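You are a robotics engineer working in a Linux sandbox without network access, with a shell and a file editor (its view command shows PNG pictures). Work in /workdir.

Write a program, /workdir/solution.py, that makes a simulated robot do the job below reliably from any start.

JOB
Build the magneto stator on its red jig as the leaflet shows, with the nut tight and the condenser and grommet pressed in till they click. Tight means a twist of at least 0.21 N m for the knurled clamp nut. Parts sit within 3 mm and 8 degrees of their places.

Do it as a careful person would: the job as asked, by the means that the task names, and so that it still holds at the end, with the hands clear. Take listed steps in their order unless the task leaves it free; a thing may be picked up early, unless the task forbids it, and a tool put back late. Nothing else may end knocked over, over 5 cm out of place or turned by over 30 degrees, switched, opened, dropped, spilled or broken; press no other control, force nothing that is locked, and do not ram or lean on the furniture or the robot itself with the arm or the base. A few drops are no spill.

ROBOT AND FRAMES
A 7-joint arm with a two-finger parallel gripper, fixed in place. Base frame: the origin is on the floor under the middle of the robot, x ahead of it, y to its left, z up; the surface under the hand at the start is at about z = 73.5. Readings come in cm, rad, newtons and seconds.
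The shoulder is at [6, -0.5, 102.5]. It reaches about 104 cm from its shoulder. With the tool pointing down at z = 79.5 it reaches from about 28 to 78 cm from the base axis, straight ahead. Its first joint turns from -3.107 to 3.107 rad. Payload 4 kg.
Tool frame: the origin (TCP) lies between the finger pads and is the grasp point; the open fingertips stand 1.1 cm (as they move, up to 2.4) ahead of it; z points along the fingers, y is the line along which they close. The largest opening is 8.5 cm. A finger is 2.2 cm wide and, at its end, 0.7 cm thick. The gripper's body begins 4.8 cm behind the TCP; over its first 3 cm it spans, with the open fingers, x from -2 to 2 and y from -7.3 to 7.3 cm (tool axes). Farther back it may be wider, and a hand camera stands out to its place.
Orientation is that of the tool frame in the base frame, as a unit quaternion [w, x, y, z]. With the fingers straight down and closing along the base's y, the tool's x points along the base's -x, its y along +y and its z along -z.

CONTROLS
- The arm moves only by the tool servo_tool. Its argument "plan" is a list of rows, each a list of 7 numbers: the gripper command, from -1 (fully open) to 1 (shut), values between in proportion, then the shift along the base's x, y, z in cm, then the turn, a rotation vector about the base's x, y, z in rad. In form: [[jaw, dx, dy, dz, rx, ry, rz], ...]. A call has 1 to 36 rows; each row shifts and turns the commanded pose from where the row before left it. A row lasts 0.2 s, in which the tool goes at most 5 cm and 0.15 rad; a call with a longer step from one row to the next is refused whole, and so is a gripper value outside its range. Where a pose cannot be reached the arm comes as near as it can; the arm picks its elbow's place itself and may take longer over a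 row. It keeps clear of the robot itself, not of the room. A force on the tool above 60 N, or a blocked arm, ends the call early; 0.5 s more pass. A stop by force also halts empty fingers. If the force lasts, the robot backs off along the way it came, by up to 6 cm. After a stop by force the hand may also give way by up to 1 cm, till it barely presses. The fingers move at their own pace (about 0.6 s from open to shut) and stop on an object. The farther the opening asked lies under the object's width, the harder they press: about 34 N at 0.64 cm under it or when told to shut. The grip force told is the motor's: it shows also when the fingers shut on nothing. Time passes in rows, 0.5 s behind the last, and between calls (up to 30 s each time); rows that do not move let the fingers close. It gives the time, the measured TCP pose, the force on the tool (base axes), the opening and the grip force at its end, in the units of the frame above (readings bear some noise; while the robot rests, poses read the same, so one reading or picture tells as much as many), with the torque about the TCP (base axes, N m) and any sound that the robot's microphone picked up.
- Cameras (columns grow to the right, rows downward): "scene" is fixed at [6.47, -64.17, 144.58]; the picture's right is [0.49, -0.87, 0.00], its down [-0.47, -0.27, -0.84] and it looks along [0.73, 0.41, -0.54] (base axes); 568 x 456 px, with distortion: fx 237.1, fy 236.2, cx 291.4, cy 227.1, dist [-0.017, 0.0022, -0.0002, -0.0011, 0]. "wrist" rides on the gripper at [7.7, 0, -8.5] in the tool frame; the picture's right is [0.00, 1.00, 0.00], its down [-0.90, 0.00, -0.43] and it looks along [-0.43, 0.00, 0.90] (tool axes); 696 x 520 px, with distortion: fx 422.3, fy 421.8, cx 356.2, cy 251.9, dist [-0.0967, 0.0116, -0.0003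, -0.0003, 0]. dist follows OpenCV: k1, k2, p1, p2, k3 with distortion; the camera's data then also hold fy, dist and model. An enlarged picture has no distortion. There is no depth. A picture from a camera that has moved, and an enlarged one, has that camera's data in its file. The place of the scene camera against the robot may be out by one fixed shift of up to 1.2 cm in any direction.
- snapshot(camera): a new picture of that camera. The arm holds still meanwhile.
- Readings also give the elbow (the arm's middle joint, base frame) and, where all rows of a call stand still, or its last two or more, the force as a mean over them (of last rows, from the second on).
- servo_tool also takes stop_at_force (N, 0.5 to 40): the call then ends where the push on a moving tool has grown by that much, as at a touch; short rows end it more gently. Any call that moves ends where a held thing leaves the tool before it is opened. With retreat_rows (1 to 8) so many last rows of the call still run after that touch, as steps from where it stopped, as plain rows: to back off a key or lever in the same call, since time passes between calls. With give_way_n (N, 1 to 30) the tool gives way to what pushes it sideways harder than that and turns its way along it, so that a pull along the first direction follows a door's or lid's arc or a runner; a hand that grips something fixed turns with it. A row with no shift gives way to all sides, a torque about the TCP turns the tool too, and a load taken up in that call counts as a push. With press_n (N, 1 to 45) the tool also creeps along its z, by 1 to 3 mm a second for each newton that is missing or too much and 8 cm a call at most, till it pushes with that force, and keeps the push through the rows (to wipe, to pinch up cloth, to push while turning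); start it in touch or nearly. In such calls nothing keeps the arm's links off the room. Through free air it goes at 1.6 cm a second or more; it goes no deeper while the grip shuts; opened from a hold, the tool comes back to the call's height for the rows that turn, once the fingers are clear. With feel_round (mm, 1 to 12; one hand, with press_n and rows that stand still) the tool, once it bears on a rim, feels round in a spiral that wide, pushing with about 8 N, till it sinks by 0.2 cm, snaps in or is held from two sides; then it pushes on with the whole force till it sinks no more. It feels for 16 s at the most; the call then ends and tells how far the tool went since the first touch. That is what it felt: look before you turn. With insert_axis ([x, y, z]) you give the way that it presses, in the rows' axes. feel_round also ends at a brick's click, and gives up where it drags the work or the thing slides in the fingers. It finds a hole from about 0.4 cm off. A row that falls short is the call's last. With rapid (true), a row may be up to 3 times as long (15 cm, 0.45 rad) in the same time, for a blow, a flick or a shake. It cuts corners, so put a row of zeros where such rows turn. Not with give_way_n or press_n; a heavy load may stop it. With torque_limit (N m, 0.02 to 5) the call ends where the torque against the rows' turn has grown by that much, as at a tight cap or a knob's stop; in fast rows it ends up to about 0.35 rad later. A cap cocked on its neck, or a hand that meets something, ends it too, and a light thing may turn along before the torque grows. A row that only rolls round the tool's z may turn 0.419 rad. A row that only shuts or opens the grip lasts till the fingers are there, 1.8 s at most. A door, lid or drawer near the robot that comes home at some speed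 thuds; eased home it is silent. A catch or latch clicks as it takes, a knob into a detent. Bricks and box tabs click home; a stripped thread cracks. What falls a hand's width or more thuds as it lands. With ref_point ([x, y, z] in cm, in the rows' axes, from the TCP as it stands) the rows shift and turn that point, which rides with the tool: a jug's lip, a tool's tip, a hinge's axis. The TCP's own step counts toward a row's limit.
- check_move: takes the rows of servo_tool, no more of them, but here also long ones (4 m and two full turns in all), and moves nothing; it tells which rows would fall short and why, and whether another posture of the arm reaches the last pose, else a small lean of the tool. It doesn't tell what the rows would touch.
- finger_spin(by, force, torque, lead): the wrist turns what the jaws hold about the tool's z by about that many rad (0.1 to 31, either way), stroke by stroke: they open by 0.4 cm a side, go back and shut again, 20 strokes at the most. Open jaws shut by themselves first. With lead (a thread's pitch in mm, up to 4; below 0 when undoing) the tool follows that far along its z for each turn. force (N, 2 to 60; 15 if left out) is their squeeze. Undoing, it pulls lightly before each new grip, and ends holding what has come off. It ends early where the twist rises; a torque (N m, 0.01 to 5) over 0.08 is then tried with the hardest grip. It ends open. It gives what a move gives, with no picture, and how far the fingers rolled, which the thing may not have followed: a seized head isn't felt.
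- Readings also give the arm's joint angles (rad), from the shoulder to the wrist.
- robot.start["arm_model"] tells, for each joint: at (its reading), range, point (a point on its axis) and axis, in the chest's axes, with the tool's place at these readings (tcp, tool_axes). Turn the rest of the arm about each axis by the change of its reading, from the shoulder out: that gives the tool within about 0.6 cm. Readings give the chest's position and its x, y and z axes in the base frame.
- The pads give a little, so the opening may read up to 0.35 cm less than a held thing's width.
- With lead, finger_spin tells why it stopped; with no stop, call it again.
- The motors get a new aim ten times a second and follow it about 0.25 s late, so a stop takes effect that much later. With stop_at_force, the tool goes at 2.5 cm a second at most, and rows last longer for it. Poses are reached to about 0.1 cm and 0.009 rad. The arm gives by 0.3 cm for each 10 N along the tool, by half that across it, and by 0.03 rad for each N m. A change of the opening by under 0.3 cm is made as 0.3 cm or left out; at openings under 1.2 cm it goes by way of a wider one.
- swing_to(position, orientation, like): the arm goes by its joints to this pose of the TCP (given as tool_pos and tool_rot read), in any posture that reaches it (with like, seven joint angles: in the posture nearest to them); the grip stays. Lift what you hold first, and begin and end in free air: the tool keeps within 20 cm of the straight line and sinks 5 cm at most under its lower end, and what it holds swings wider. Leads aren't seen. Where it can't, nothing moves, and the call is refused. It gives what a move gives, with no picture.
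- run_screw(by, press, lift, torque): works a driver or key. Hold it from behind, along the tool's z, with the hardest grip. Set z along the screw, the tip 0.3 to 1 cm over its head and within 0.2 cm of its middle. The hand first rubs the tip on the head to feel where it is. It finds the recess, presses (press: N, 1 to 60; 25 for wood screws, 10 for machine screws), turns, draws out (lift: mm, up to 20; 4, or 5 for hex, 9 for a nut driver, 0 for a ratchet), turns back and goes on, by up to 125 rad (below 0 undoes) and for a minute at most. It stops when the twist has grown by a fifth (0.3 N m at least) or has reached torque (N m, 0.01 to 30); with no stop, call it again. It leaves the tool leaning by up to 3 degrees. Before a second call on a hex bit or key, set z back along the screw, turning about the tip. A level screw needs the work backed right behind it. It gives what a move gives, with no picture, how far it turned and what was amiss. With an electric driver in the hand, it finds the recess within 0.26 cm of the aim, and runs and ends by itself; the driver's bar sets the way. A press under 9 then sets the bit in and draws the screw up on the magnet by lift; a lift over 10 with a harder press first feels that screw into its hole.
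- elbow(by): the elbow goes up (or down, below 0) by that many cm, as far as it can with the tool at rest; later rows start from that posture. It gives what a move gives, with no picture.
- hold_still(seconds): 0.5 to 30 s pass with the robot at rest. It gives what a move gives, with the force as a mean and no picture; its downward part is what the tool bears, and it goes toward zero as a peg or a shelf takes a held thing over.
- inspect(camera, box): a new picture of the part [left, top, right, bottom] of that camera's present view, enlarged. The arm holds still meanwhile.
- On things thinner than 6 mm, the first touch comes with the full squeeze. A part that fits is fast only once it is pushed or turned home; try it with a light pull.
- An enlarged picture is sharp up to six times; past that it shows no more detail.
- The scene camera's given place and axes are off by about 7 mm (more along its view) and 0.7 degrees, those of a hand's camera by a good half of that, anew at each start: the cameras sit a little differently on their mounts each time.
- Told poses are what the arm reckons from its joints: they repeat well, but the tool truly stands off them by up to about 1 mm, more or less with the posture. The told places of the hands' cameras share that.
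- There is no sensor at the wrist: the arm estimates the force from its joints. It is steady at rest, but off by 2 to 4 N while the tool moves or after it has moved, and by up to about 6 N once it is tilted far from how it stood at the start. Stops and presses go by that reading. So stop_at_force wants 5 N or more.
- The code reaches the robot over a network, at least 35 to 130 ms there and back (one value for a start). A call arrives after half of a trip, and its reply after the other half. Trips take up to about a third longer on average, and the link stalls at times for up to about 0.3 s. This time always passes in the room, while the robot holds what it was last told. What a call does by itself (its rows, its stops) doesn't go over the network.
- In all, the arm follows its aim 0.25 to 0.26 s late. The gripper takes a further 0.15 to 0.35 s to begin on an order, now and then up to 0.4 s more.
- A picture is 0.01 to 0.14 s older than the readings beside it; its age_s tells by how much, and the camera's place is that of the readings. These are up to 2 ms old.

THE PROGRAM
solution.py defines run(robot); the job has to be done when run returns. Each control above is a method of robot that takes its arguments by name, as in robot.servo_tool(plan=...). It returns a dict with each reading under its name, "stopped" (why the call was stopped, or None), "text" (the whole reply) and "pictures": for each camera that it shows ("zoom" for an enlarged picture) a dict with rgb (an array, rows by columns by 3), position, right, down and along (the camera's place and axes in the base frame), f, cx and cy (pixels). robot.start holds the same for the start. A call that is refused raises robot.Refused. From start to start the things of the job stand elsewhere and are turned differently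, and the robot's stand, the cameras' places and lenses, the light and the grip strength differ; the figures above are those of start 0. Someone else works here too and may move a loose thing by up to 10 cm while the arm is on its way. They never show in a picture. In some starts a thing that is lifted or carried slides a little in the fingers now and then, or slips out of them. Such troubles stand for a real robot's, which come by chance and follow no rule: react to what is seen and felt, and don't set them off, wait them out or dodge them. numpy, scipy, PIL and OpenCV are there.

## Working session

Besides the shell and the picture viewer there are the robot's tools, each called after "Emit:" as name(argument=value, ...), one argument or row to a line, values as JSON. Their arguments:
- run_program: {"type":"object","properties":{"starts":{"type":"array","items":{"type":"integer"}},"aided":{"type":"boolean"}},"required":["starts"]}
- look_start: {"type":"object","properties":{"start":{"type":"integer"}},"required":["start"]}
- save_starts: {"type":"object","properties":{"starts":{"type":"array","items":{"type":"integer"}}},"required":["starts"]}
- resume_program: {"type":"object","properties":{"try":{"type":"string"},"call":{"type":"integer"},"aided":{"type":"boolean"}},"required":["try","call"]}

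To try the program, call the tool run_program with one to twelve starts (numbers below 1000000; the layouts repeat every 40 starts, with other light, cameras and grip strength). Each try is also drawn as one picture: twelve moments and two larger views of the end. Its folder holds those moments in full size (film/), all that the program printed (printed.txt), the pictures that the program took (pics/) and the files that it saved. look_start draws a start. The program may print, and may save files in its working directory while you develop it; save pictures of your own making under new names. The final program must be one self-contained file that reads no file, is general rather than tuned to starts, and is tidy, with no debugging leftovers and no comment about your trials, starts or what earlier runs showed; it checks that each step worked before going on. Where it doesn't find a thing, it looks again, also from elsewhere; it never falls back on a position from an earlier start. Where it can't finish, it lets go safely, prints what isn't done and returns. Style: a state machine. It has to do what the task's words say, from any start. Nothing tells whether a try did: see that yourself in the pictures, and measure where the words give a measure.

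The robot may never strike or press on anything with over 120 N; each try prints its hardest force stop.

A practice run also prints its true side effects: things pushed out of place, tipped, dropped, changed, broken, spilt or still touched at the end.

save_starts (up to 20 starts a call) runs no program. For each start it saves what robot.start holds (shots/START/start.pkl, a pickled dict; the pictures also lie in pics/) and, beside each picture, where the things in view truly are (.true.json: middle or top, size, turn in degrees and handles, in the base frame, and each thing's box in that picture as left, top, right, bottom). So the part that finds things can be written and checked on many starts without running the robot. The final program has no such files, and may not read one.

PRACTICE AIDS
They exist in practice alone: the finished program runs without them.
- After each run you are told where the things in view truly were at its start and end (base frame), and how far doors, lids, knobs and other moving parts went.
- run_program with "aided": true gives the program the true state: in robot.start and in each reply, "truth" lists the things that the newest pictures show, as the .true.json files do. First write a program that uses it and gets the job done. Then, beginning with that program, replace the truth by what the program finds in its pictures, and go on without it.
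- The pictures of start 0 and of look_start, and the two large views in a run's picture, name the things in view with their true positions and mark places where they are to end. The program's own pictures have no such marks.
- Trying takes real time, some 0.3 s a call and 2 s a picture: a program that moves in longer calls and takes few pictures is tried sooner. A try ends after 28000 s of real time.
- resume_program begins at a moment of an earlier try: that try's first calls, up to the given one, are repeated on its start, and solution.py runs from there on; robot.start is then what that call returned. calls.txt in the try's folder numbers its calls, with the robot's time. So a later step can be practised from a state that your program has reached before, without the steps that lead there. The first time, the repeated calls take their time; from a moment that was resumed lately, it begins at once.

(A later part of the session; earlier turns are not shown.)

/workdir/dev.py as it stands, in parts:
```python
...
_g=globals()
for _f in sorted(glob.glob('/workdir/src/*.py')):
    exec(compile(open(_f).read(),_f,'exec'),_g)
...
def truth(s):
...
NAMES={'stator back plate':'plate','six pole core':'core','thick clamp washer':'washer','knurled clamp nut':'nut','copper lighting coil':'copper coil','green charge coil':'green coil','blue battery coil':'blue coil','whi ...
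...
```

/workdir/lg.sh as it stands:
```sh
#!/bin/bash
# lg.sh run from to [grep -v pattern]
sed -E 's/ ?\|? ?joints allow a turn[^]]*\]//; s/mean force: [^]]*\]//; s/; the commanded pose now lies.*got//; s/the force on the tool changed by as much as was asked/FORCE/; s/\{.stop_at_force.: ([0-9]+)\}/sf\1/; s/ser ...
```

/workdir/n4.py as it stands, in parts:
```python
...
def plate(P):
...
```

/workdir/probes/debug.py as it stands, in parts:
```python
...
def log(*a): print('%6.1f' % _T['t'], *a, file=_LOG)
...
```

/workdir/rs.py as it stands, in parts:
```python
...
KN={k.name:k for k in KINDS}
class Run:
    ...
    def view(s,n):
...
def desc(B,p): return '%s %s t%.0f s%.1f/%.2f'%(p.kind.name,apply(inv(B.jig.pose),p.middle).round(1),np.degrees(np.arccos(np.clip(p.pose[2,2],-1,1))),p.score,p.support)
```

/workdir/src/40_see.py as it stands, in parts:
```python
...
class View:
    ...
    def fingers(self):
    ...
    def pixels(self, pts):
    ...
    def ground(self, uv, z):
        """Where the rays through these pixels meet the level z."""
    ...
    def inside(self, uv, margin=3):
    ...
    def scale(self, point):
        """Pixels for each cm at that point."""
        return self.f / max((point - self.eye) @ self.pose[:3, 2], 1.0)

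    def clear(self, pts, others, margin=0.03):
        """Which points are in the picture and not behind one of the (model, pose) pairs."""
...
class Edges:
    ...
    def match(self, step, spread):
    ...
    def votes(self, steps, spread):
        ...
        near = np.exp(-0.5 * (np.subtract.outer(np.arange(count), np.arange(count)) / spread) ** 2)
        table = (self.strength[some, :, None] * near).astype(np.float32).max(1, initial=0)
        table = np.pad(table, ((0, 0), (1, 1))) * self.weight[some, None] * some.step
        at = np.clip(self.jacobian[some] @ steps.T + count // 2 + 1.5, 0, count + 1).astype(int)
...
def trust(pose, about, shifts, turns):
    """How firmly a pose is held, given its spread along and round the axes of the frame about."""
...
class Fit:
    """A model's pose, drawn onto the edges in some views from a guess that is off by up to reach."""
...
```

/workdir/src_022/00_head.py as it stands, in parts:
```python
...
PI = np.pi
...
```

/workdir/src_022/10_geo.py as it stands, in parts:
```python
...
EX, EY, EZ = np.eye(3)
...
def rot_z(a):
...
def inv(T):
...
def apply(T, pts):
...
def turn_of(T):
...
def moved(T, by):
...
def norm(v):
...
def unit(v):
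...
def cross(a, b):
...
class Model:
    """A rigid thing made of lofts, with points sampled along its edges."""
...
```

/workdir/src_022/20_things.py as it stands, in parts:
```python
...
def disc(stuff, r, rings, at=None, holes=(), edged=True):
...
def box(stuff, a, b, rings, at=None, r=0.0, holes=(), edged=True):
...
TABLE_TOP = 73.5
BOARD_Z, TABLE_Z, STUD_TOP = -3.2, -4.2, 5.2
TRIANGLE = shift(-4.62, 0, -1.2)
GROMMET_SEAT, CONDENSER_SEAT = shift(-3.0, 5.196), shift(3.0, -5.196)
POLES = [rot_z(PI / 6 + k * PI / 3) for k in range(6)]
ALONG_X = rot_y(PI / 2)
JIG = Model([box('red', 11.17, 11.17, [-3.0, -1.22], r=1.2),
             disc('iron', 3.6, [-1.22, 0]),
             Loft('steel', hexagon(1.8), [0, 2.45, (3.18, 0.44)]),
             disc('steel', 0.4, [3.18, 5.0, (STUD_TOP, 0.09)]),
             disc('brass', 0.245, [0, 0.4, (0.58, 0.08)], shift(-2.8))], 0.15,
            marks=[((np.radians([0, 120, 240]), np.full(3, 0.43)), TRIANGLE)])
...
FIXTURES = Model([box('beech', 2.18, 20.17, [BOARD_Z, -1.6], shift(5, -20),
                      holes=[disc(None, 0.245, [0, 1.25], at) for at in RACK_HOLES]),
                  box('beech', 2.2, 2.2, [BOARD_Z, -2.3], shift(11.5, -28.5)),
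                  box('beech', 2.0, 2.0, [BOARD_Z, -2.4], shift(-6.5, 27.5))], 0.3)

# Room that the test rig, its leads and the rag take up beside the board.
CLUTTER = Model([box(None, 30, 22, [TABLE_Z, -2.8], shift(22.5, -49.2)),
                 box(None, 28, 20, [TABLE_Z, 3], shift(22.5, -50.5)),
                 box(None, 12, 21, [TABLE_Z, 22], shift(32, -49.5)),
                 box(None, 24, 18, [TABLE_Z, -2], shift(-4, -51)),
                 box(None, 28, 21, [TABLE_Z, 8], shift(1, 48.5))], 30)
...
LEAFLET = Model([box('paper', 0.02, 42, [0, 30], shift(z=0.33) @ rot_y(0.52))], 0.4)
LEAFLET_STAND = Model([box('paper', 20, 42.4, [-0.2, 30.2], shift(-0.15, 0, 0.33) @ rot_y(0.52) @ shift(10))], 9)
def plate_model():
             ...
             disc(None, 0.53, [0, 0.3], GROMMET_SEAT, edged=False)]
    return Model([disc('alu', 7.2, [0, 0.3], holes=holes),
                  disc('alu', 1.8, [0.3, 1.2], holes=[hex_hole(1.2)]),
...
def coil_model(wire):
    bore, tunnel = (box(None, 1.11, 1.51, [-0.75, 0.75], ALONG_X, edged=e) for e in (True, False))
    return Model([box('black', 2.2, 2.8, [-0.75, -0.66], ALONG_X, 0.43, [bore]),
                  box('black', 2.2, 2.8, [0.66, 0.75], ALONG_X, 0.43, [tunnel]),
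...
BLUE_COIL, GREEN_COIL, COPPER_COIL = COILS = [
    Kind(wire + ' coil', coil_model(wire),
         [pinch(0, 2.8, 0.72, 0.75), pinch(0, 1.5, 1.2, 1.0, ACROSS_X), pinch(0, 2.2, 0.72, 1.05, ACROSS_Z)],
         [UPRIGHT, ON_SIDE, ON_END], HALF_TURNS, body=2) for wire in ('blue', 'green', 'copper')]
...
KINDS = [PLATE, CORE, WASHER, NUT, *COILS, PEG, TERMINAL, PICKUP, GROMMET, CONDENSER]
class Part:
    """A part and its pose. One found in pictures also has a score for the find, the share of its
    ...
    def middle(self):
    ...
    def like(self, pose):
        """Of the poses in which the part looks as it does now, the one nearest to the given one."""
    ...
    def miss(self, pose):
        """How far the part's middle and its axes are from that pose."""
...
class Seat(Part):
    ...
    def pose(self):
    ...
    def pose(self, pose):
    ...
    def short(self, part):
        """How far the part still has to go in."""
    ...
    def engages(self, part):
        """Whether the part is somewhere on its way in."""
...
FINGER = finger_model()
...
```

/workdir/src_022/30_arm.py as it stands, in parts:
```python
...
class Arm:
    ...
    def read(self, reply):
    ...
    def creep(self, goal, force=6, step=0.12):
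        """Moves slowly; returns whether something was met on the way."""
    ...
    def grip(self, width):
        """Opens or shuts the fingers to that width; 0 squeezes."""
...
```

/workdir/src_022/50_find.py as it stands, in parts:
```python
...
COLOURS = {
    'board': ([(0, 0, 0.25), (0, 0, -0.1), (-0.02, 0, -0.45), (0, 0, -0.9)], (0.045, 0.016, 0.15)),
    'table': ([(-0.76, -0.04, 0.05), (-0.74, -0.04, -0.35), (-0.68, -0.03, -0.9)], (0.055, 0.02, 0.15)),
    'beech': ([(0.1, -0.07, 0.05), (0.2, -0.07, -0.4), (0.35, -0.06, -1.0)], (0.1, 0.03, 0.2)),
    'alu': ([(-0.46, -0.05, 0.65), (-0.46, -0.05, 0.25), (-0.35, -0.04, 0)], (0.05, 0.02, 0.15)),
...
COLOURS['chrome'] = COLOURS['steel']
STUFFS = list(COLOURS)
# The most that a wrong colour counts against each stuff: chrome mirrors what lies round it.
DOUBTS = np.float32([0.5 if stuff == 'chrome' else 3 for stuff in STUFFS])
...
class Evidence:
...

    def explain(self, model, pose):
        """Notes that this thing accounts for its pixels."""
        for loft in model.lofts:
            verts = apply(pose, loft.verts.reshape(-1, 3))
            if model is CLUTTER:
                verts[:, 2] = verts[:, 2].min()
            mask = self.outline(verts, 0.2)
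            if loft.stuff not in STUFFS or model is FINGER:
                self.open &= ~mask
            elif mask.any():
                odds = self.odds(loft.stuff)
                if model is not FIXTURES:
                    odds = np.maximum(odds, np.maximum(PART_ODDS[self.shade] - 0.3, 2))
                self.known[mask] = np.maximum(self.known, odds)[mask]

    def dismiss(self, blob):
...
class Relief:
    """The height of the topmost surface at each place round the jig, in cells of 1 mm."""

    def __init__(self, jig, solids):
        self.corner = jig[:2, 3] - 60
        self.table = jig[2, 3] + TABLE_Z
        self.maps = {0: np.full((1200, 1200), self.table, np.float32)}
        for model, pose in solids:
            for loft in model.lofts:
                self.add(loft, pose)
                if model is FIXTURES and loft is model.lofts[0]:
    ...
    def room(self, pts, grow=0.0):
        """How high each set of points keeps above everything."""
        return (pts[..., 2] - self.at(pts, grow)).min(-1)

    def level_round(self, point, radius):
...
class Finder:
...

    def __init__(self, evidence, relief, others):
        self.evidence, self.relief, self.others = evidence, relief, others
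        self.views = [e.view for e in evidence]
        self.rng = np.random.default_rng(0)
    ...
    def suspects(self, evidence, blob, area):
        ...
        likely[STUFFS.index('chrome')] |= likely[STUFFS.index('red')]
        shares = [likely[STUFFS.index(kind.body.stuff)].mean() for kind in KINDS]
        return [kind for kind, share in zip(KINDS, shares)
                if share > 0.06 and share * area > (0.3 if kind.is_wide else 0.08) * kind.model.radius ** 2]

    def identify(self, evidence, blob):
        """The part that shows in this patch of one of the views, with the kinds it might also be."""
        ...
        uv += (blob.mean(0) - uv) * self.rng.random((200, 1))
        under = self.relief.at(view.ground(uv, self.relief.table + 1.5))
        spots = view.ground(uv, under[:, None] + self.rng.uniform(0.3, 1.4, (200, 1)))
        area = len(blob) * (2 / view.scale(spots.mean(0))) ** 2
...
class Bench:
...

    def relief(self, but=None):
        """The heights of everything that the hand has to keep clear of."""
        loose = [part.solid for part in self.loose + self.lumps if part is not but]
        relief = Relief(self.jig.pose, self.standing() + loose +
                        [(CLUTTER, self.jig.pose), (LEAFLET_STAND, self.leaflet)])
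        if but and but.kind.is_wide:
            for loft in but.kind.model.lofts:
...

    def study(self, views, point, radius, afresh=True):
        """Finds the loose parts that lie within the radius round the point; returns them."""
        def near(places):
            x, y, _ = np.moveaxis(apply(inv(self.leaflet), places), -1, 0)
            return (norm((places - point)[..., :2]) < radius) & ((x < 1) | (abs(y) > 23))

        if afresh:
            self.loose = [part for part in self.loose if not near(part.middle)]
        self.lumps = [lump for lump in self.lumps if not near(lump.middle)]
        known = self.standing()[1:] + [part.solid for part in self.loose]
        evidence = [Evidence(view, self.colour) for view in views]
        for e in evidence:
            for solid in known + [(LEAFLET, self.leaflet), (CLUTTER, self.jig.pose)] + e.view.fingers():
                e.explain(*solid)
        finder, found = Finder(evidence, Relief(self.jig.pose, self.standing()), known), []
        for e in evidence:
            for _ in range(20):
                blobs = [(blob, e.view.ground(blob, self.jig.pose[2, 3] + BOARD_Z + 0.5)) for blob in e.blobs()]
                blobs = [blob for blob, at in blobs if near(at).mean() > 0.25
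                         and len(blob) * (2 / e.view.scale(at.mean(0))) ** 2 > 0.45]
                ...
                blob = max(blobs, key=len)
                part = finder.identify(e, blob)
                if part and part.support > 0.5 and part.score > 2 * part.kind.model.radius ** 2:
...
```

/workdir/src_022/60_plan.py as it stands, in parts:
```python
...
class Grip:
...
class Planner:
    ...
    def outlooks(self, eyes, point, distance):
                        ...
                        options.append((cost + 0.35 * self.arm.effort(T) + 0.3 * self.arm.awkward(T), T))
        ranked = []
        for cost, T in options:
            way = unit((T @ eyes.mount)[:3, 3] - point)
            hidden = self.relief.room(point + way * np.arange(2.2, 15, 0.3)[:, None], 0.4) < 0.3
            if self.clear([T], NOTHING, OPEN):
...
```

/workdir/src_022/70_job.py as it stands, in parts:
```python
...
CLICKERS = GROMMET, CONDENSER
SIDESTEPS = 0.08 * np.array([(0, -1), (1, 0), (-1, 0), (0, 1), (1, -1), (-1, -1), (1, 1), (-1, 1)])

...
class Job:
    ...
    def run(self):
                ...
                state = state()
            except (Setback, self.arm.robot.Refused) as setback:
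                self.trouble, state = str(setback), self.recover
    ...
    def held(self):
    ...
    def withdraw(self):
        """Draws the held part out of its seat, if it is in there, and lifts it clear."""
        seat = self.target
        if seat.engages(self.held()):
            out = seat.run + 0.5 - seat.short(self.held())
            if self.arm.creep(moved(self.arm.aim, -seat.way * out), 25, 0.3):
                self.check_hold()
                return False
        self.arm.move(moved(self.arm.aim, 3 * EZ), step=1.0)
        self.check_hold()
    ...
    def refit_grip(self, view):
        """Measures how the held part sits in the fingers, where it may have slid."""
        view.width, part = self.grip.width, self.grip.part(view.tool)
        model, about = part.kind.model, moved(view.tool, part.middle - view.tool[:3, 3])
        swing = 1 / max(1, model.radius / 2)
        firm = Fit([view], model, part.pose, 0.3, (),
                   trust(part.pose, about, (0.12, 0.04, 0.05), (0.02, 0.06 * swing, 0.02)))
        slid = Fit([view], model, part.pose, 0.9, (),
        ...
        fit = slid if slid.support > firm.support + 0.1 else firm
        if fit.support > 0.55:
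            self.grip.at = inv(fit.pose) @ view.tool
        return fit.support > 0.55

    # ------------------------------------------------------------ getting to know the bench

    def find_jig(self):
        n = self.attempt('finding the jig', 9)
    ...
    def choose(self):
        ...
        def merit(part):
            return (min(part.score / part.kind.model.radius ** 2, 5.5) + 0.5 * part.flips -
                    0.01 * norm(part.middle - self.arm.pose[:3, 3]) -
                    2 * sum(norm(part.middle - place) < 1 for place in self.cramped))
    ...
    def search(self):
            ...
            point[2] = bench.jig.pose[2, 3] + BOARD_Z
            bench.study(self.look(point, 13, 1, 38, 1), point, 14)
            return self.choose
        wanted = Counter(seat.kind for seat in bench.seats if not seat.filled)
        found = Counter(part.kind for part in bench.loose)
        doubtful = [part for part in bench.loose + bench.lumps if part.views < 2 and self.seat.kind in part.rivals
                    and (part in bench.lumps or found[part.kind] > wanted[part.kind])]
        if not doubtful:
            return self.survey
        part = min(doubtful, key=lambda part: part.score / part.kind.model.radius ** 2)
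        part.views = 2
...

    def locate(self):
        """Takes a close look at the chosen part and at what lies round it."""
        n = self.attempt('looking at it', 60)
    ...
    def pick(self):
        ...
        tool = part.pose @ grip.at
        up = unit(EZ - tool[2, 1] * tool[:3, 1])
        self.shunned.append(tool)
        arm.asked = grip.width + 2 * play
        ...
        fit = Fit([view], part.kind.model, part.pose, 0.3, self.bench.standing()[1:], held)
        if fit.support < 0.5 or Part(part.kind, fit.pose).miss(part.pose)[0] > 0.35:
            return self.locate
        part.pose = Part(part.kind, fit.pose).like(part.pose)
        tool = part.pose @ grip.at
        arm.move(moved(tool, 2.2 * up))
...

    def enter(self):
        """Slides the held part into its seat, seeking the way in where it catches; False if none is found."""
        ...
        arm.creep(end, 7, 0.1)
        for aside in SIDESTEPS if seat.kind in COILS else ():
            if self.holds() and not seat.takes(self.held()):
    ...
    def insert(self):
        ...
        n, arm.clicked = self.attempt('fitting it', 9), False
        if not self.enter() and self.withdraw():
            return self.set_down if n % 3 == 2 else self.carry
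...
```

```bash
cd /workdir && ./lg.sh 022_start19 445 480 | cut -c1-220; ./lg.sh 015_start6 200 225 | cut -c1-200 | head -20;  python3 pv.py 3 0.66 1 022_start19:58,59,64,67,76,77
```

```text
 445.3 #171 10 [ 3.55 7.32 14.21] F [-2. -2. -1.] w 8.51 e135 q7 0.7
 445.3 fit46 refit sup 0.91 seen 131 shift [-0.02 0.09 0. ] turn [ 0.1 -0. 0.1]
 445.3 fit47 seated sup 0.95 seen 38 shift [ 0.04 0.04 -0.04] turn [-0.1 -0.1 0.4]
 445.3 NEXT_SEAT blue coil p55 (real 808 cpu 47)
 445.3 CHOOSE green coil p55 
 445.3 LOCATE green coil p55 
 447.4 #173 6 [-9.85 8.87 10.06] F [1. 1. 0.] w 8.51 e140 q7 0.6
 450.1 #175 10 [-7.81 3.31 10.08] F [-0. -1. -2.] w 8.51 e139 q7 -0.1
 450.1 study green coil [-13.6 4.4 -3.1] t0 s31/0.93
 450.1 PICK green coil p57 
 450.1 plan w2.80 tilt0 camhi u0.00 d0.60 play0.55
 454.1 #177 6 [-13.64 4.44 1.91] F [-1. 1. 0.] w 3.92 e138 q7 -0.1
 454.1 fit48 pick sup 0.97 seen 22 shift [-0.03 0.01 -0. ] turn [ 0.1 0.2 -0.1]
 455.0 #179 1 [-13.65 4.4 0.88] F [-1. 1. -1.] w 3.92 e137 q7 -0.1
 457.4 #180 9 sf7 [-13.61 4.4 -1.29] F [-3. 1. -0.] w 3.92 e136 q7 -0.1
 458.5 #181 1 [-13.61 4.4 -1.29] F [-3. 1. -0.] w 2.8 e136 q7 -0.1 
 459.9 #182 4 [-13.58 4.43 1.77] F [-2. -0. -2.] w 2.8 e138 q7 -0.1
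 459.9 CARRY green coil p58 
 462.0 #183 17 [-8.97 0.58 10.19] F [-2. 1. 2.] w 0.0 e140 q7 -0.5 | heard: thud | stopped in row 8: the held thing left the tool; the commanded pose is now the measured one
 462.0 RECOVER green coil the part has left the fingers p58 
 463.2 #184 3 [-9.01 0.6 14.26] F [-1. 0. -1.] w 0.0 e141 q7 -0.5
 463.2 CHOOSE green coil p58 
 463.2 SEARCH green coil p58 
 465.8 #185 10 [ -5.95 -11.79 21.1 ] F [-1. 2. -1.] w 8.51 e140 q7 -0.8
 465.8 study peg [-12.7 -10.3 -3.2] t0 s11/0.99; peg [-15.9 -3.4 -3.2] t0 s12/1.00
 465.8 CHOOSE green coil p59 
 465.8 SEARCH green coil p59 
 465.8 SURVEY green coil p59 
 470.9 #187 11 [-3.56 25.01 19.5 ] F [-1. 0. 3.] w 8.51 e137 q7 -0.6
 472.8 #189 6 [ 4.33 27.62 23.16] F [-2. 1. 0.] w 8.51 e132 q7 -0.2
 477.8 #191 21 [ 4.5 20.14 18.46] F [-0. 1. 2.] w 8.51 e133 q7 -2.1
 479.9 #193 7 [ 9.8 -0.39 19.52] F [-1. 1. 1.] w 8.51 e130 q7 -2.0
 200.2 #112 11 [ 4.1 2.72 15.41] F [ 1. -2. -0.] w 8.51 e129 q7 0.1
 200.2 fit26 refit_carrier sup 0.96 seen 198 shift [ 0.08 -0.07 0.11] turn [-0.1 -0. 0.1]
 200.2 fit27 seated sup 0.91 seen 23 shift [-0.07 0.07 -0. ] turn [-1.2 -0. 0.1]
 200.2 NEXT_SEAT washer p41 (real 279 cpu 27)
 200.2 CHOOSE nut p41 
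 200.2 LOCATE nut p41 
 202.7 #114 8 [-8.51 11.64 9.58] F [ 0. -0. 2.] w 8.51 e133 q7 -0.0
 205.4 #116 10 [-7.44 6.37 9.6 ] F [2. 0. 1.] w 8.51 e135 q7 -0.8
 205.4 study nut [-12.5 7.9 -2.9] t37 s29/0.92
 205.4 PICK nut p43 
 205.4 plan w3.00 tilt2 camhi u0.60 d0.50 play0.55
 208.4 #118 7 [-13.22 7.89 2.28] F [ 0. -1. 1.] w 4.16 e134 q7 -0.7
 208.4 fit28 pick sup 0.70 seen 21 shift [0.01 0.01 0.01] turn [-0. 0.2 0. ]
 209.4 #120 1 [-13.22 7.91 1.37] F [-1. 1. 2.] w 4.16 e134 q7 -0.7
 211.9 #121 9 sf7 [-13.22 7.93 -0.88] F [2. 1. 1.] w 4.16 e133 q7 -0.7
 213.6 #122 1 [-13.22 7.93 -0.88] F [ 2. -0. 1.] w 3.0 e133 q7 -0.7 
 215.0 #123 4 [-13.19 7.88 2.11] F [ 3. -1. 0.] w 0.0 e134 q7 -0.7 | stopped in row 4: the held thing left the tool; the commanded pose is now the measured one
 215.0 RECOVER nut the part has left the fingers p44 
 216.3 #124 3 [-13.23 7.86 6.17] F [0. 1. 2.] w 0.0 e136 q7 -0.6
 216.3 CHOOSE nut p44 
```

View /workdir/v/a.png

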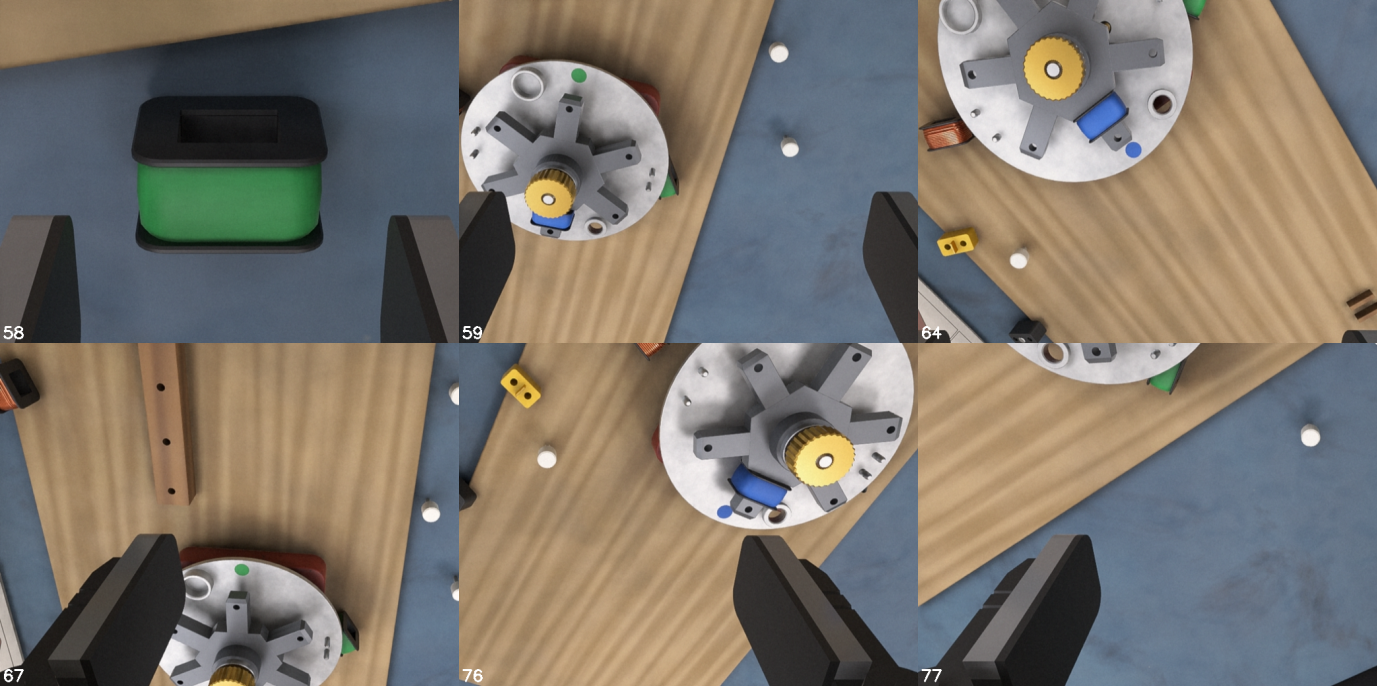

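```bash
cd /workdir && ./lg.sh 022_start8 615 700 | grep -E 'refit_grip|[A-Z]{4}|sf7|plan' | cut -c1-130; ./lg.sh 022_start13 440 475 | grep -E 'fit|[A-Z]{4}|sf7|plan|study' | cut -c1-130
```

```text
 620.8 #273 9 sf7 [ 1.22 -22.64 0.54] F [-2. -0. 1.] w 3.35 e127 q7 1.6
 623.4 CARRY copper coil p80 
 628.5 ALIGN copper coil p80 
 628.5 fit83 refit_grip sup 0.94 seen 22 shift [-0.03 0. 0.25] turn [-0.2 -0.9 -0.1]
 628.5 fit84 refit_grip sup 0.93 seen 22 shift [-0.18 0.01 0.53] turn [1.3 0.1 0.7]
 631.6 #279 7 sf7 [-6.25 3.64 4.58] F [-1. 1. 2.] w 2.81 e134 q7 -0.7
 631.6 fit86 refit_grip sup 0.80 seen 22 shift [-0.04 -0. 0.06] turn [ 0.2 -0.1 0.2]
 631.6 fit87 refit_grip sup 0.82 seen 22 shift [-0.11 0.01 0.23] turn [0.3 1.1 0.1]
 632.6 #281 1 sf7 [-6.24 3.53 4.72] F [-1. 1. 2.] w 2.81 e134 q7 -0.7
 632.6 INSERT copper coil p82 
 637.1 #282 20 sf7 [-4.68 2.7 4.69] F [-2. 1. 3.] w 2.81 e133 q7 -0.7
 639.5 PUSH_COIL copper coil p82 
 642.8 #286 6 sf7 [-6.57 3.79 3.97] F [-0. -1. -0.] w 1.96 e134 q7 -0.7
 647.7 #287 21 sf7 [-4.63 2.52 3.99] F [-1. 0. 0.] w 1.96 e133 q7 -0.6 | stopped in row 21: FORCE
 649.6 CHECK copper coil p82 
 654.9 NEXT_SEAT copper coil p84 (real 1206 cpu 59)
 654.9 CHOOSE copper coil p84 
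 654.9 LOCATE copper coil p84 
 659.5 PICK copper coil p86 
 659.5 plan w2.80 tilt0 camhi u-0.00 d0.40 play0.55
 667.9 #301 9 sf7 [ -1.65 -26.6 -0.05] F [-2. -1. 0.] w 3.96 e126 q7 -2.3
 670.6 CARRY copper coil p87 
 673.4 ALIGN copper coil p87 
 673.4 fit92 refit_grip sup 0.87 seen 21 shift [0.02 0.04 0.15] turn [ 1.3 -0.9 0.6]
 673.4 fit93 refit_grip sup 0.98 seen 21 shift [-0.2 0.01 0.5 ] turn [0.1 0.2 0.1]
 676.4 #307 7 sf7 [-5.89 -3.41 4.22] F [-0. -0. 1.] w 2.81 e132 q7 -2.3
 676.4 fit95 refit_grip sup 0.96 seen 21 shift [ 0.04 -0.01 -0.05] turn [-0.1 -0.3 0.1]
 676.4 fit96 refit_grip sup 0.97 seen 21 shift [ 0.05 -0.01 -0.08] turn [-0.1 -0.4 0.1]
 677.4 #309 1 sf7 [-5.91 -3.46 4.21] F [ 0. -1. 1.] w 2.81 e132 q7 -2.3
 677.4 INSERT copper coil p89 
 682.0 #310 20 sf7 [-4.23 -2.4 4.16] F [-1. -1. -0.] w 2.81 e131 q7 -2.3
 684.6 PUSH_COIL copper coil p89 
 688.1 #314 7 sf7 [-6.52 -3.73 3.93] F [-0. -0. 3.] w 1.96 e132 q7 -2.3
 692.3 #315 20 sf7 [-4.7 -2.69 3.93] F [-3. -0. 0.] w 1.96 e131 q7 -2.3 | stopped in row 18: FORCE
 694.4 CHECK copper coil p89 
 698.8 NEXT_SEAT copper coil p91 (real 1276 cpu 62)
 698.8 CHOOSE copper coil p91 
 698.8 LOCATE copper coil p91 
 440.6 fit43 pick sup 0.86 seen 23 shift [ 0.15 -0. -0.02] turn [-0.2 0.4 -0.6]
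 444.0 #151 9 sf7 [-11.31 -31.89 -0.48] F [ 2. -1. 1.] w 3.89 e134 q7 1.1
 446.5 CARRY blue coil p51 
 450.2 ALIGN blue coil p51 
 450.2 fit44 refit_grip sup 0.86 seen 21 shift [-0.28 -0.03 0.09] turn [-0.3 1. 0.2]
 450.2 fit45 refit_grip sup 0.98 seen 20 shift [ 0. -0. -0.35] turn [-0.2 -0.4 0.2]
 450.2 fit46 refit sup 0.88 seen 9 shift [ 0.04 -0.03 -0. ] turn [-0. 0. 0.3]
 453.5 #157 9 sf7 [0.08 6.45 3.49] F [ 2. -0. 2.] w 2.81 e131 q7 1.0
 453.5 fit47 refit_grip sup 0.99 seen 20 shift [ 0.01 0. -0. ] turn [-0. -0.4 0.1]
 453.5 fit48 refit_grip sup 0.98 seen 20 shift [0. 0. 0.] turn [0. 0.1 0.1]
 453.5 fit49 refit sup 0.83 seen 19 shift [-0.01 0.07 -0. ] turn [-0. 0. -0.2]
 453.5 fit50 refit sup 0.83 seen 19 shift [-0.01 0.08 0. ] turn [-0. 0. -0.3]
 454.5 #159 1 sf7 [-0.01 6.47 3.46] F [ 1. -1. 1.] w 2.81 e130 q7 1.0
 454.5 INSERT blue coil p53 
 459.1 #160 20 sf7 [0.02 4.55 3.47] F [ 1. 0. -0.] w 2.81 e131 q7 1.0
 461.6 PUSH_COIL blue coil p53 
 464.8 #164 7 sf7 [-0.01 7.42 3.95] F [1. 0. 1.] w 2.0 e130 q7 1.0
 469.3 #165 20 sf7 [0. 5.25 4.01] F [ 1. 2. -0.] w 2.0 e131 q7 1.0 | stopped in row 20: FORCE
 471.4 CHECK blue coil p53 
```

```bash
cd /workdir && cat > q12.py <<'E'
from rs import *
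import re
items=[]
for r in [x for x in sorted(os.listdir('runs')) if x[:3] in ('015','022') and 'start20' not in x]:
    R=Run(r); L=open(f'runs/{r}/log.txt').read().split('\n'); picked=False
    for l in L:
        if ' PICK ' in l: picked=True
        m=re.match(r'\s*([\d.]+) ALIGN (.*?coil)\s+p(\d+)',l)
        if m and picked:
            picked=False; S=[x for x in R.states if abs(x['t']-float(m.group(1)))<0.06][-1]
            v=R.view(int(m.group(3))+1); v.width=S['grip'][2]; items.append((r,v,v.tool@inv(S['grip'][1])))
def make(a,b,ch,ba,bb,t=0.66):
    bore, tunnel = (box(None, ba, bb, [-0.75, 0.75], ALONG_X, edged=e) for e in (True, False))
    return Model([box('black', a, b, [(-0.75,ch),-0.75+ch, -t] if ch else [-0.75,-t], ALONG_X, 0.43, [bore]),
                  box('black', a, b, [t, 0.75-ch,(0.75,ch)] if ch else [t,0.75], ALONG_X, 0.43, [tunnel]),
                  box('copper', 2.0, 2.6, [-t, t], ALONG_X, 0.5, [tunnel], edged=False)])
for P in [(2.2,2.8,0,1.11,1.51),(2.18,2.78,0,1.11,1.51),(2.2,2.8,0.025,1.11,1.51),(2.2,2.8,0.03,1.12,1.52),(2.2,2.8,0.02,1.1,1.5)]:
    M=make(*P); out=[]
    for r,v,T in items:
        about=moved(v.tool,T[:3,3]-v.tool[:3,3])
        f=Fit([v],M,T,0.3,(),trust(T,about,(0.3,0.04,0.3),(0.02,0.06,0.02)))
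        ray=unit(T[:3,3]-v.eye); d=f.pose[:3,3]-T[:3,3]; out.append([d@ray,d@np.cross(v.tool[:3,1],ray),np.degrees(turn_of(f.pose@inv(T))@v.tool[:3,1]),f.support])
    out=np.array(out); print(P,np.median(out,0),(np.percentile(out,90,axis=0)-np.percentile(out,10,axis=0))/2.56,'s16',np.median(out[[i[0]=='022_start16' for i in items]],0))
E
time python3 q12.py
```

```text
(2.2, 2.8, 0, 1.11, 1.51) [ 0.077  0.011 -0.361  0.959] [0.129 0.044 0.739 0.03 ] s16 [0.257 0.036 0.637 0.926]
(2.18, 2.78, 0, 1.11, 1.51) [ 0.015  0.01  -0.346  0.962] [0.125 0.043 0.967 0.034] s16 [ 0.093  0.033 -0.325  0.931]
(2.2, 2.8, 0.025, 1.11, 1.51) [0.014 0.013 0.186 0.902] [0.181 0.046 0.987 0.051] s16 [0.085 0.032 0.223 0.942]
(2.2, 2.8, 0.03, 1.12, 1.52) [-0.028  0.013  0.164  0.9  ] [0.199 0.045 0.859 0.052] s16 [0.075 0.038 0.192 0.958]
(2.2, 2.8, 0.02, 1.1, 1.5) [0.006 0.009 0.134 0.91 ] [0.151 0.045 0.728 0.048] s16 [-0.059  0.035  0.219  0.949]
real	0m12.847s
user	0m21.364s
sys	0m0.625s
```

```bash
cd /workdir && python3 - <<'E'
def sub(p,a,b,n=1):
    s=open(p).read(); assert s.count(a)==n,(p,a,s.count(a)); open(p,'w').write(s.replace(a,b))
T,S,F,P,J=['src/'+x for x in ('20_things.py','40_see.py','50_find.py','60_plan.py','70_job.py')]
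sub(T,"box('black', 2.2, 2.8,","box('black', 2.18, 2.78,",2)
sub(T,"BOARD_Z, TABLE_Z, STUD_TOP = -3.2, -4.2, 5.2\n","BOARD_Z, TABLE_Z, STUD_TOP, RIM = -3.2, -4.2, 5.2, 7.2\n")
sub(T,"disc('alu', 7.2, [0, 0.3]","disc('alu', RIM, [0, 0.3]")
sub(S,"self.pose[:3, 2], 1.0)","self.pose[:3, 2], 9.0)")
sub(S,"""        table = (self.strength[some, :, None] * near).astype(np.float32).max(1, initial=0)
""","""        table = (np.float32(self.strength[some, :, None]) * np.float32(near)).max(1, initial=0)
""")
# in-hand depth
sub(J,'''        """Measures how the held part sits in the fingers, where it may have slid."""
''','''        """Measures how the held part sits in the fingers, where it may have slid.

        One view tells little along its rays, so there the likeliest shift is taken: hardly any
        for a part that sits firm, and one up or down for a part that has slid.
        """
''')
sub(J,"""        if fit.support > 0.55:
            self.grip.at = inv(fit.pose) @ view.tool
""","""        if fit.support > 0.55:
            ray, off = unit(part.middle - view.eye), apply(fit.pose, model.middle) - part.middle
            slide = max(norm(cross(off, ray)) - 0.08, 0)
            firmly = ray / np.array([0.06 + slide, 0.06 + slide, 0.035 + 5 * slide]) ** 2
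            back = firmly @ off / (firmly @ ray + (4 * model.radius) ** 2)
            self.grip.at = inv(moved(fit.pose, -back * ray)) @ view.tool
""")
sub(J,"def enter(self):","def enter(self, spread):")
sub(J,"for aside in SIDESTEPS if","for aside in spread * SIDESTEPS if")
sub(J,"SIDESTEPS = 0.08 * np.array","SIDESTEPS = np.array")
sub(J,"if not self.enter() and","if not self.enter(0.08 * (1 + n % 3)) and")
sub(J,"except (Setback, self.arm.robot.Refused) as setback:","except (Setback, self.arm.robot.Refused, ValueError, cv2.error) as setback:")
E
cat > q13.py <<'E'
from dev import *
for s in range(40):
    th=truth(s); jig=[t for t in th if 'jig' in t['name']]
    if not jig: print(s,'nojig'); continue
    c=np.array(jig[0]['centre'])
    L=sorted((round(float(norm((np.array(t['centre'])-c)[:2])),1),NAMES[t['name']]) for t in th if t['name'] in NAMES)
    if L[0][0]<9: print(s,[l for l in L if l[0]<9])
E
python3 q13.py
```

```text
0 nojig
1 nojig
2 nojig
3 nojig
4 nojig
5 nojig
6 nojig
7 nojig
8 nojig
9 nojig
10 nojig
11 nojig
12 nojig
13 nojig
14 nojig
15 nojig
16 nojig
17 nojig
18 nojig
19 nojig
20 nojig
21 nojig
22 nojig
23 nojig
24 nojig
25 nojig
26 nojig
27 nojig
28 nojig
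29 nojig
30 nojig
31 nojig
32 nojig
33 nojig
34 nojig
35 nojig
36 nojig
37 nojig
38 nojig
39 nojig
```

```bash
cd /workdir && python3 - <<'E'
from dev import *
from collections import Counter
print(Counter(t['name'] for s in range(40) for t in truth(s)))
E
cat > q13.py <<'E'
from rs import *
for r in [x for x in sorted(os.listdir('runs')) if x[:3] in ('015','022')]:
    R=Run(r); S=[x for x in R.states if x['loose']][0]
    L=sorted((round(float(norm(apply(inv(S['jig']),Part(KN[n],T).middle)[:2])),1),n) for n,T in S['loose'])
    print(r,[l for l in L if l[0]<9.5])
E
python3 q13.py
```

```text
Counter({'white locking peg': 210, 'copper lighting coil': 160, 'stator back plate': 40, 'six pole core': 40, 'thick clamp washer': 40, 'green charge coil': 40, 'blue battery coil': 40, 'black pulse pickup': 40, 'yellow terminal block': 16, 'knurled clamp nut': 9, 'silver condenser': 4, 'black cable grommet': 1})
015_start10 [(9.0, 'peg')]
015_start12 []
015_start14 []
015_start2 []
015_start6 []
015_start7 [(9.3, 'peg')]
015_start8 []
015_start9 []
022_start11 [(9.1, 'peg')]
022_start13 []
022_start15 [(8.9, 'peg')]
022_start16 []
022_start17 []
022_start18 []
022_start19 []
022_start20 [(8.4, 'peg'), (8.8, 'peg')]
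022_start6 []
022_start8 []
```

```bash
cd /workdir && cat > ed.py <<'E'
def sub(p,a,b,n=1):
    s=open(p).read(); assert s.count(a)==n,(p,a,s.count(a)); open(p,'w').write(s.replace(a,b))
G,T,A,S,F,P,J=['/workdir/src/'+x for x in ('10_geo.py','20_things.py','30_arm.py','40_see.py','50_find.py','60_plan.py','70_job.py')]
D='/workdir/probes/debug.py'
E
python3 - <<'E'
from ed import *
sub(F,'''    def explain(self, model, pose):
        """Notes that this thing accounts for its pixels."""
        for loft in model.lofts:
            verts = apply(pose, loft.verts.reshape(-1, 3))
            if model is CLUTTER:
                verts[:, 2] = verts[:, 2].min()
            mask = self.outline(verts, 0.2)
            if loft.stuff not in STUFFS or model is FINGER:
                self.open &= ~mask
            elif mask.any():
                odds = self.odds(loft.stuff)
                if model is not FIXTURES:
                    odds = np.maximum(odds, np.maximum(PART_ODDS[self.shade] - 0.3, 2))
                self.known[mask] = np.maximum(self.known, odds)[mask]
''','''    def cover(self, model, pose):
        """Notes that this thing hides whatever there is to find in its pixels."""
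        for loft in model.lofts:
            verts = apply(pose, loft.verts.reshape(-1, 3))
            if model is CLUTTER:
                verts[:, 2] = verts[:, 2].min()
            self.open &= ~self.outline(verts, 0.2)

    def explain(self, model, pose, strictly=False):
        """Notes that this thing accounts for its pixels: for all, or strictly for those of its colours."""
        for loft in model.lofts:
            mask = self.outline(apply(pose, loft.verts.reshape(-1, 3)), 0.2)
            if mask.any():
                odds = self.odds(loft.stuff)
                if not strictly:
                    odds = np.maximum(odds, np.maximum(PART_ODDS[self.shade] - 0.3, 2))
                elif loft.stuff in METALS:
                    odds = np.max([self.odds(stuff) for stuff in METALS], 0)
                self.known[mask] = np.maximum(self.known, odds)[mask]
''')
sub(F,"STUFFS = list(COLOURS)\n","STUFFS, METALS = list(COLOURS), ('alu', 'iron', 'steel')\n")
sub(F,'''    """The height of the topmost surface at each place round the jig, in cells of 1 mm."""

    def __init__(self, jig, solids):
        self.corner = jig[:2, 3] - 60
        self.table = jig[2, 3] + TABLE_Z
''','''    """The height of the topmost surface at each place round the jig, in cells of 1 mm.

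    Where the room under the plate is to count, a second relief gives the floor of that cellar.
    """

    def __init__(self, jig, solids, cellar=None):
        self.corner, self.cellar = jig[:2, 3] - 60, cellar
        self.table = jig[2, 3] + TABLE_Z
''')
sub(F,'''        return (pts[..., 2] - self.at(pts, grow)).min(-1)
''','''        z = pts[..., 2]
        room = z - self.at(pts, grow)
        if self.cellar:
            room = np.maximum(room, np.minimum(z - self.cellar.at(pts, grow), self.table - TABLE_Z - grow - z))
        return room.min(-1)
''')
sub(F,'''    def __init__(self, evidence, relief, others):
        self.evidence, self.relief, self.others = evidence, relief, others
''','''    def __init__(self, evidence, relief, others, kinds):
        self.evidence, self.relief, self.others, self.kinds = evidence, relief, others, kinds
''')
sub(F,"for kind in KINDS]\n        return [kind for kind, share in zip(KINDS, shares)","for kind in self.kinds]\n        return [kind for kind, share in zip(self.kinds, shares)")
sub(F,'''        loose = [part.solid for part in self.loose + self.lumps if part is not but]
        relief = Relief(self.jig.pose, self.standing() + loose +
                        [(CLUTTER, self.jig.pose), (LEAFLET_STAND, self.leaflet)])
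''','''        jig, standing = self.jig.pose, self.standing()
        rest = [part.solid for part in self.loose + self.lumps if part is not but]
        rest += [(CLUTTER, jig), (LEAFLET_STAND, self.leaflet)]
        cellar = Relief(jig, standing[:3] + rest) if but and self.way_out(but).any() else None
        relief = Relief(jig, standing + rest, cellar)
''')
sub(F,'''    def relief(self, but=None):
''','''    def lacks(self, kind):
        """How many more parts of the kind are needed than have been found."""
        return (sum(seat.kind is kind and not seat.filled for seat in self.seats) -
                sum(part.kind is kind for part in self.loose))

    def aloft(self, point):
        """Whether the point lies above the plate, once that is on the jig."""
        x, y, z = apply(inv(self.jig.pose), point)
        return self.seats[0].filled and z > 0 and math.hypot(x, y) < RIM + 1

    def way_out(self, part):
        """The level shift that would bring the part out from under the plate."""
        centre = self.jig.pose[:3, 3]
        out = unit((part.middle - centre) * (1, 1, 0))
        under = RIM + 0.2 - ((apply(part.pose, part.kind.model.corners) - centre) @ out).min()
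        return out * max(under, 0) * (self.seats[0].filled and part.middle[2] < centre[2])

    def relief(self, but=None):
''')
sub(F,'''        """Finds the loose parts that lie within the radius round the point; returns them."""
        def near(places):
            x, y, _ = np.moveaxis(apply(inv(self.leaflet), places), -1, 0)
            return (norm((places - point)[..., :2]) < radius) & ((x < 1) | (abs(y) > 23))

        if afresh:
            self.loose = [part for part in self.loose if not near(part.middle)]
        self.lumps = [lump for lump in self.lumps if not near(lump.middle)]
        known = self.standing()[1:] + [part.solid for part in self.loose]
        evidence = [Evidence(view, self.colour) for view in views]
        for e in evidence:
            for solid in known + [(LEAFLET, self.leaflet), (CLUTTER, self.jig.pose)] + e.view.fingers():
                e.explain(*solid)
        finder, found = Finder(evidence, Relief(self.jig.pose, self.standing()), known), []
        for e in evidence:
            for _ in range(20):
                blobs = [(blob, e.view.ground(blob, self.jig.pose[2, 3] + BOARD_Z + 0.5)) for blob in e.blobs()]
''','''        """Finds the loose parts that lie within the radius round the point, on the stator if that is
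        where the point is, else on the bench; returns them."""
        def near(places):
            x, y, _ = np.moveaxis(apply(inv(self.leaflet), places), -1, 0)
            return (norm((places - point)[..., :2]) < radius) & ((x < 1) | (abs(y) > 23))

        def elsewhere(parts):
            return [part for part in parts if not near(part.middle) or self.aloft(part.middle) != aloft]

        aloft, found = self.aloft(point), []
        self.loose, self.lumps = elsewhere(self.loose) if afresh else self.loose, elsewhere(self.lumps)
        finder = self.finder(views, aloft)
        evidence, level = finder.evidence, self.jig.pose[2, 3] + (1.5 if aloft else BOARD_Z + 0.5)
        for e in evidence:
            for _ in range(20):
                blobs = [(blob, e.view.ground(blob, level)) for blob in e.blobs()]
''')
sub(F,'''    def study(self, views''','''    def finder(self, views, aloft):
        """A finder for the missing parts on top of the stator, or for any part below its level."""
        jig, standing = self.jig.pose, self.standing()
        loose, evidence = [part.solid for part in self.loose], [Evidence(view, self.colour) for view in views]
        for e in evidence:
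            for solid in [(LEAFLET, self.leaflet), (CLUTTER, jig), *e.view.fingers()]:
                e.cover(*solid)
            for solid in [self.jig.solid, *loose]:
                if not aloft or solid[0] is not JIG:
                    e.explain(*solid)
            for solid in standing[1:] if aloft else standing[1:2]:
                e.explain(*solid, strictly=True)
            if aloft:
                e.open &= e.outline(apply(jig, ROOM_ALOFT), 0)
            for solid in () if aloft else standing[3:]:
                e.cover(*solid)
        kinds = [kind for kind in KINDS if not aloft or self.lacks(kind) > 0]
        return Finder(evidence, Relief(jig, standing if aloft else standing[:3]), standing[1:] + loose, kinds)

    def study(self, views''')
sub(F,"        under = self.relief.at(view.ground(uv, self.relief.table + 1.5))\n","        under = self.relief.at(view.ground(uv, level))\n")
sub(F,"def identify(self, evidence, blob):","def identify(self, evidence, blob, level):")
sub(F,"finder.identify(e, blob)","finder.identify(e, blob, level)")
sub(T,"# Room that the test rig","ROOM_ALOFT = disc(None, RIM, [0, 2.5]).verts.reshape(-1, 3)\n\n# Room that the test rig")

sub(P,'''        ranked = []
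        for cost, T in options:
            way = unit((T @ eyes.mount)[:3, 3] - point)
''','''        ranked, below = [], point - self.bench.jig.pose[:3, 3]
        for cost, T in options:
            way = unit((T @ eyes.mount)[:3, 3] - point)
            if self.bench.seats[0].filled and below[2] < 0:
                cost += 2 * np.clip(RIM + 2 - norm(below - way * below[2] / way[2]), 0, 3)
''')
sub(J,'''        """Draws the held part out of its seat, if it is in there, and lifts it clear."""
        seat = self.target
        if seat.engages(self.held()):
            out = seat.run + 0.5 - seat.short(self.held())
            if self.arm.creep(moved(self.arm.aim, -seat.way * out), 25, 0.3):
                self.check_hold()
                return False
''','''        """Draws the held part from under the plate or out of its seat, if need be, and lifts it clear."""
        seat, part = self.target, self.held()
        out = self.bench.way_out(part)
        if out.any():
            self.arm.creep(moved(self.arm.aim, out + 0.3 * unit(out + EZ * norm(out))), 10, 0.3)
        elif seat.engages(part):
            if self.arm.creep(moved(self.arm.aim, -seat.way * (seat.run + 0.5 - seat.short(part))), 25, 0.3):
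                self.check_hold()
                return False
''')
sub(J,"        up = unit(EZ - tool[2, 1] * tool[:3, 1])\n","        up = -tool[:3, 2] if planner.relief.cellar else unit(EZ - tool[2, 1] * tool[:3, 1])\n")
sub(J,'''        if fit.support < 0.5 or Part(part.kind, fit.pose).miss(part.pose)[0] > 0.35:
            return self.locate
        part.pose = Part(part.kind, fit.pose).like(part.pose)
''','''        if fit.seen > 3 * part.kind.model.radius:
            if fit.support < 0.5 or Part(part.kind, fit.pose).miss(part.pose)[0] > 0.35:
                return self.locate
            part.pose = Part(part.kind, fit.pose).like(part.pose)
''')
sub(J,"0.5 * part.flips -\n","0.5 * part.flips +\n                    4 * self.bench.aloft(part.middle) -")
sub(J,"-                    0.01 * norm","- 0.01 * norm")
sub(J,'''            bench.study(self.look(point, 13, 1, 38, 1), point, 14)
            return self.choose
        wanted = Counter(seat.kind for seat in bench.seats if not seat.filled)
        found = Counter(part.kind for part in bench.loose)
        doubtful = [part for part in bench.loose + bench.lumps if part.views < 2 and self.seat.kind in part.rivals
                    and (part in bench.lumps or found[part.kind] > wanted[part.kind])]
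        if not doubtful:
            return self.survey
''','''            bench.study(self.look(point, 13, 1, 38, 1), point, 14)
            close = bench.seats[0].filled and norm(point - bench.jig.pose[:3, 3]) < 18
            return self.search_stator if close and bench.lacks(self.seat.kind) > 0 else self.choose
        doubtful = [part for part in bench.loose + bench.lumps if part.views < 2 and self.seat.kind in part.rivals
                    and (part in bench.lumps or bench.lacks(part.kind) < 0)]
        if not doubtful:
            due = self.tries[self.seat, 'searching the stator'] < self.tries[self.seat, 'searching the bench']
            return self.search_stator if due and bench.seats[0].filled else self.survey
''')
sub(J,'''    def locate(self):
''','''    def search_stator(self):
        """Goes round the stator, looking under its rim and on top of it."""
        n, bench = self.attempt('searching the stator', 8), self.bench
        for pole in POLES:
            sector = bench.jig.pose @ pole @ rot_z(n * PI / 6)
            views = self.look(apply(sector, (RIM, 0, -1)), 7.5, 1, 27, min(n, 2))
            for place in ((RIM, 0, BOARD_Z), (4, 0, 1)):
                bench.study(views, apply(sector, place), 5, afresh=False)
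            if bench.lacks(self.seat.kind) <= 0:
                break
        return self.choose

    def locate(self):
''')
E
grep -n "def choose" -A 14 src/70_job.py; ./mk.sh; cat > q14.py <<'E'
from rs import *
R=Run('022_start19'); B,arm,S=R.at(463.2); 
pt=apply(B.jig.pose,(-7.2,1.3,-2.1))
for n in range(59,len(R.files)):
    v=R.view(n)
    if not v.inside(v.pixels(pt),30): continue
    B.loose=[p for p in B.loose if p.kind is not GREEN_COIL]; B.lumps=[]
    way=unit(v.eye-pt); below=pt-B.jig.pose[:3,3]; m=norm(below-way*below[2]/way[2])-RIM
    f=B.study([v],pt,3); print(n,'margin %.1f'%m,[desc(B,p) for p in f],[desc(B,p) for p in B.lumps])
E
python3 q14.py
```

```text
206:    def choose(self):
207-        """Settles on the loose part to fetch next."""
208-        def merit(part):
209-            return (min(part.score / part.kind.model.radius ** 2, 5.5) + 0.5 * part.flips +
210-                    4 * self.bench.aloft(part.middle) - 0.01 * norm(part.middle - self.arm.pose[:3, 3]) -
211-                    2 * sum(norm(part.middle - place) < 1 for place in self.cramped))
212-
213-        right = [part for part in self.bench.loose if part.kind is self.seat.kind]
214-        if self.lost_at is not None or not right:
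215-            return self.search
216-        self.part = max(right, key=merit)
217-        return self.locate
218-
219-    def search(self):
220-        """Looks for a missing part: round where it was last, among doubtful finds, then everywhere."""
59 margin -0.2 ['green coil [-7.4  1.2 -1.8] t90 s8.0/0.83'] []
65 margin 0.0 ['green coil [-7.2  1.2 -2.1] t0 s12.5/0.97'] []
66 margin -0.1 ['green coil [-7.2  1.1 -2.1] t0 s12.0/0.93'] []
67 margin -0.0 ['green coil [-7.2  1.1 -2.1] t0 s13.4/0.95'] []
76 margin -1.6 [] []
77 margin -0.2 ['green coil [-7.3  1.3 -1.8] t90 s9.5/0.99'] []
78 margin -0.7 [] ['green coil [-7.3  1.3 -1.4] t64 s4.3/1.00']
79 margin -1.5 [] []
93 margin 0.4 ['green coil [-7.2  1.2 -2.1] t0 s20.5/0.98'] []
94 margin -1.1 [] []
98 margin -0.9 [] []
108 margin 0.9 ['green coil [-7.3  1.3 -2.1] t0 s27.7/0.97'] []
109 margin -0.2 ['green coil [-7.2  1.2 -2.1] t0 s9.3/0.94'] []
119 margin 1.5 ['green coil [-7.5  1.7 -1.8] t90 s25.4/0.99'] []
120 margin 0.7 ['green coil [-7.3  1.3 -2.1] t0 s22.9/0.96'] []
124 margin 0.8 ['green coil [-7.3  1.3 -2.1] t0 s21.8/0.97'] []
134 margin 0.3 ['green coil [-7.2  1.3 -2.1] t0 s17.6/0.87'] []
135 margin 1.3 ['green coil [-7.3  1.3 -2.1] t0 s24.8/0.93'] []
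136 margin 1.7 ['green coil [-7.3  1.3 -2.1] t0 s24.5/0.94'] []
137 margin 1.2 ['green coil [-7.3  1.3 -2.1] t0 s23.8/0.90'] []
138 margin 0.2 ['green coil [-7.2  1.3 -2.1] t0 s16.7/0.91'] []
139 margin 1.4 ['green coil [-7.3  1.4 -2.1] t0 s25.0/0.99'] []
140 margin 0.8 ['green coil [-7.2  1.3 -2.1] t0 s22.6/0.98'] []
141 margin -0.3 ['green coil [-7.1  1.8 -1.8] t90 s7.9/0.74'] []
142 margin 0.9 ['green coil [-7.3  1.4 -2.1] t0 s23.0/0.97'] []
143 margin 1.3 ['green coil [-7.2  1.3 -2.1] t0 s25.4/0.98'] []
144 margin -0.3 ['green coil [-7.2  1.3 -2.1] t0 s9.7/0.89'] []
```

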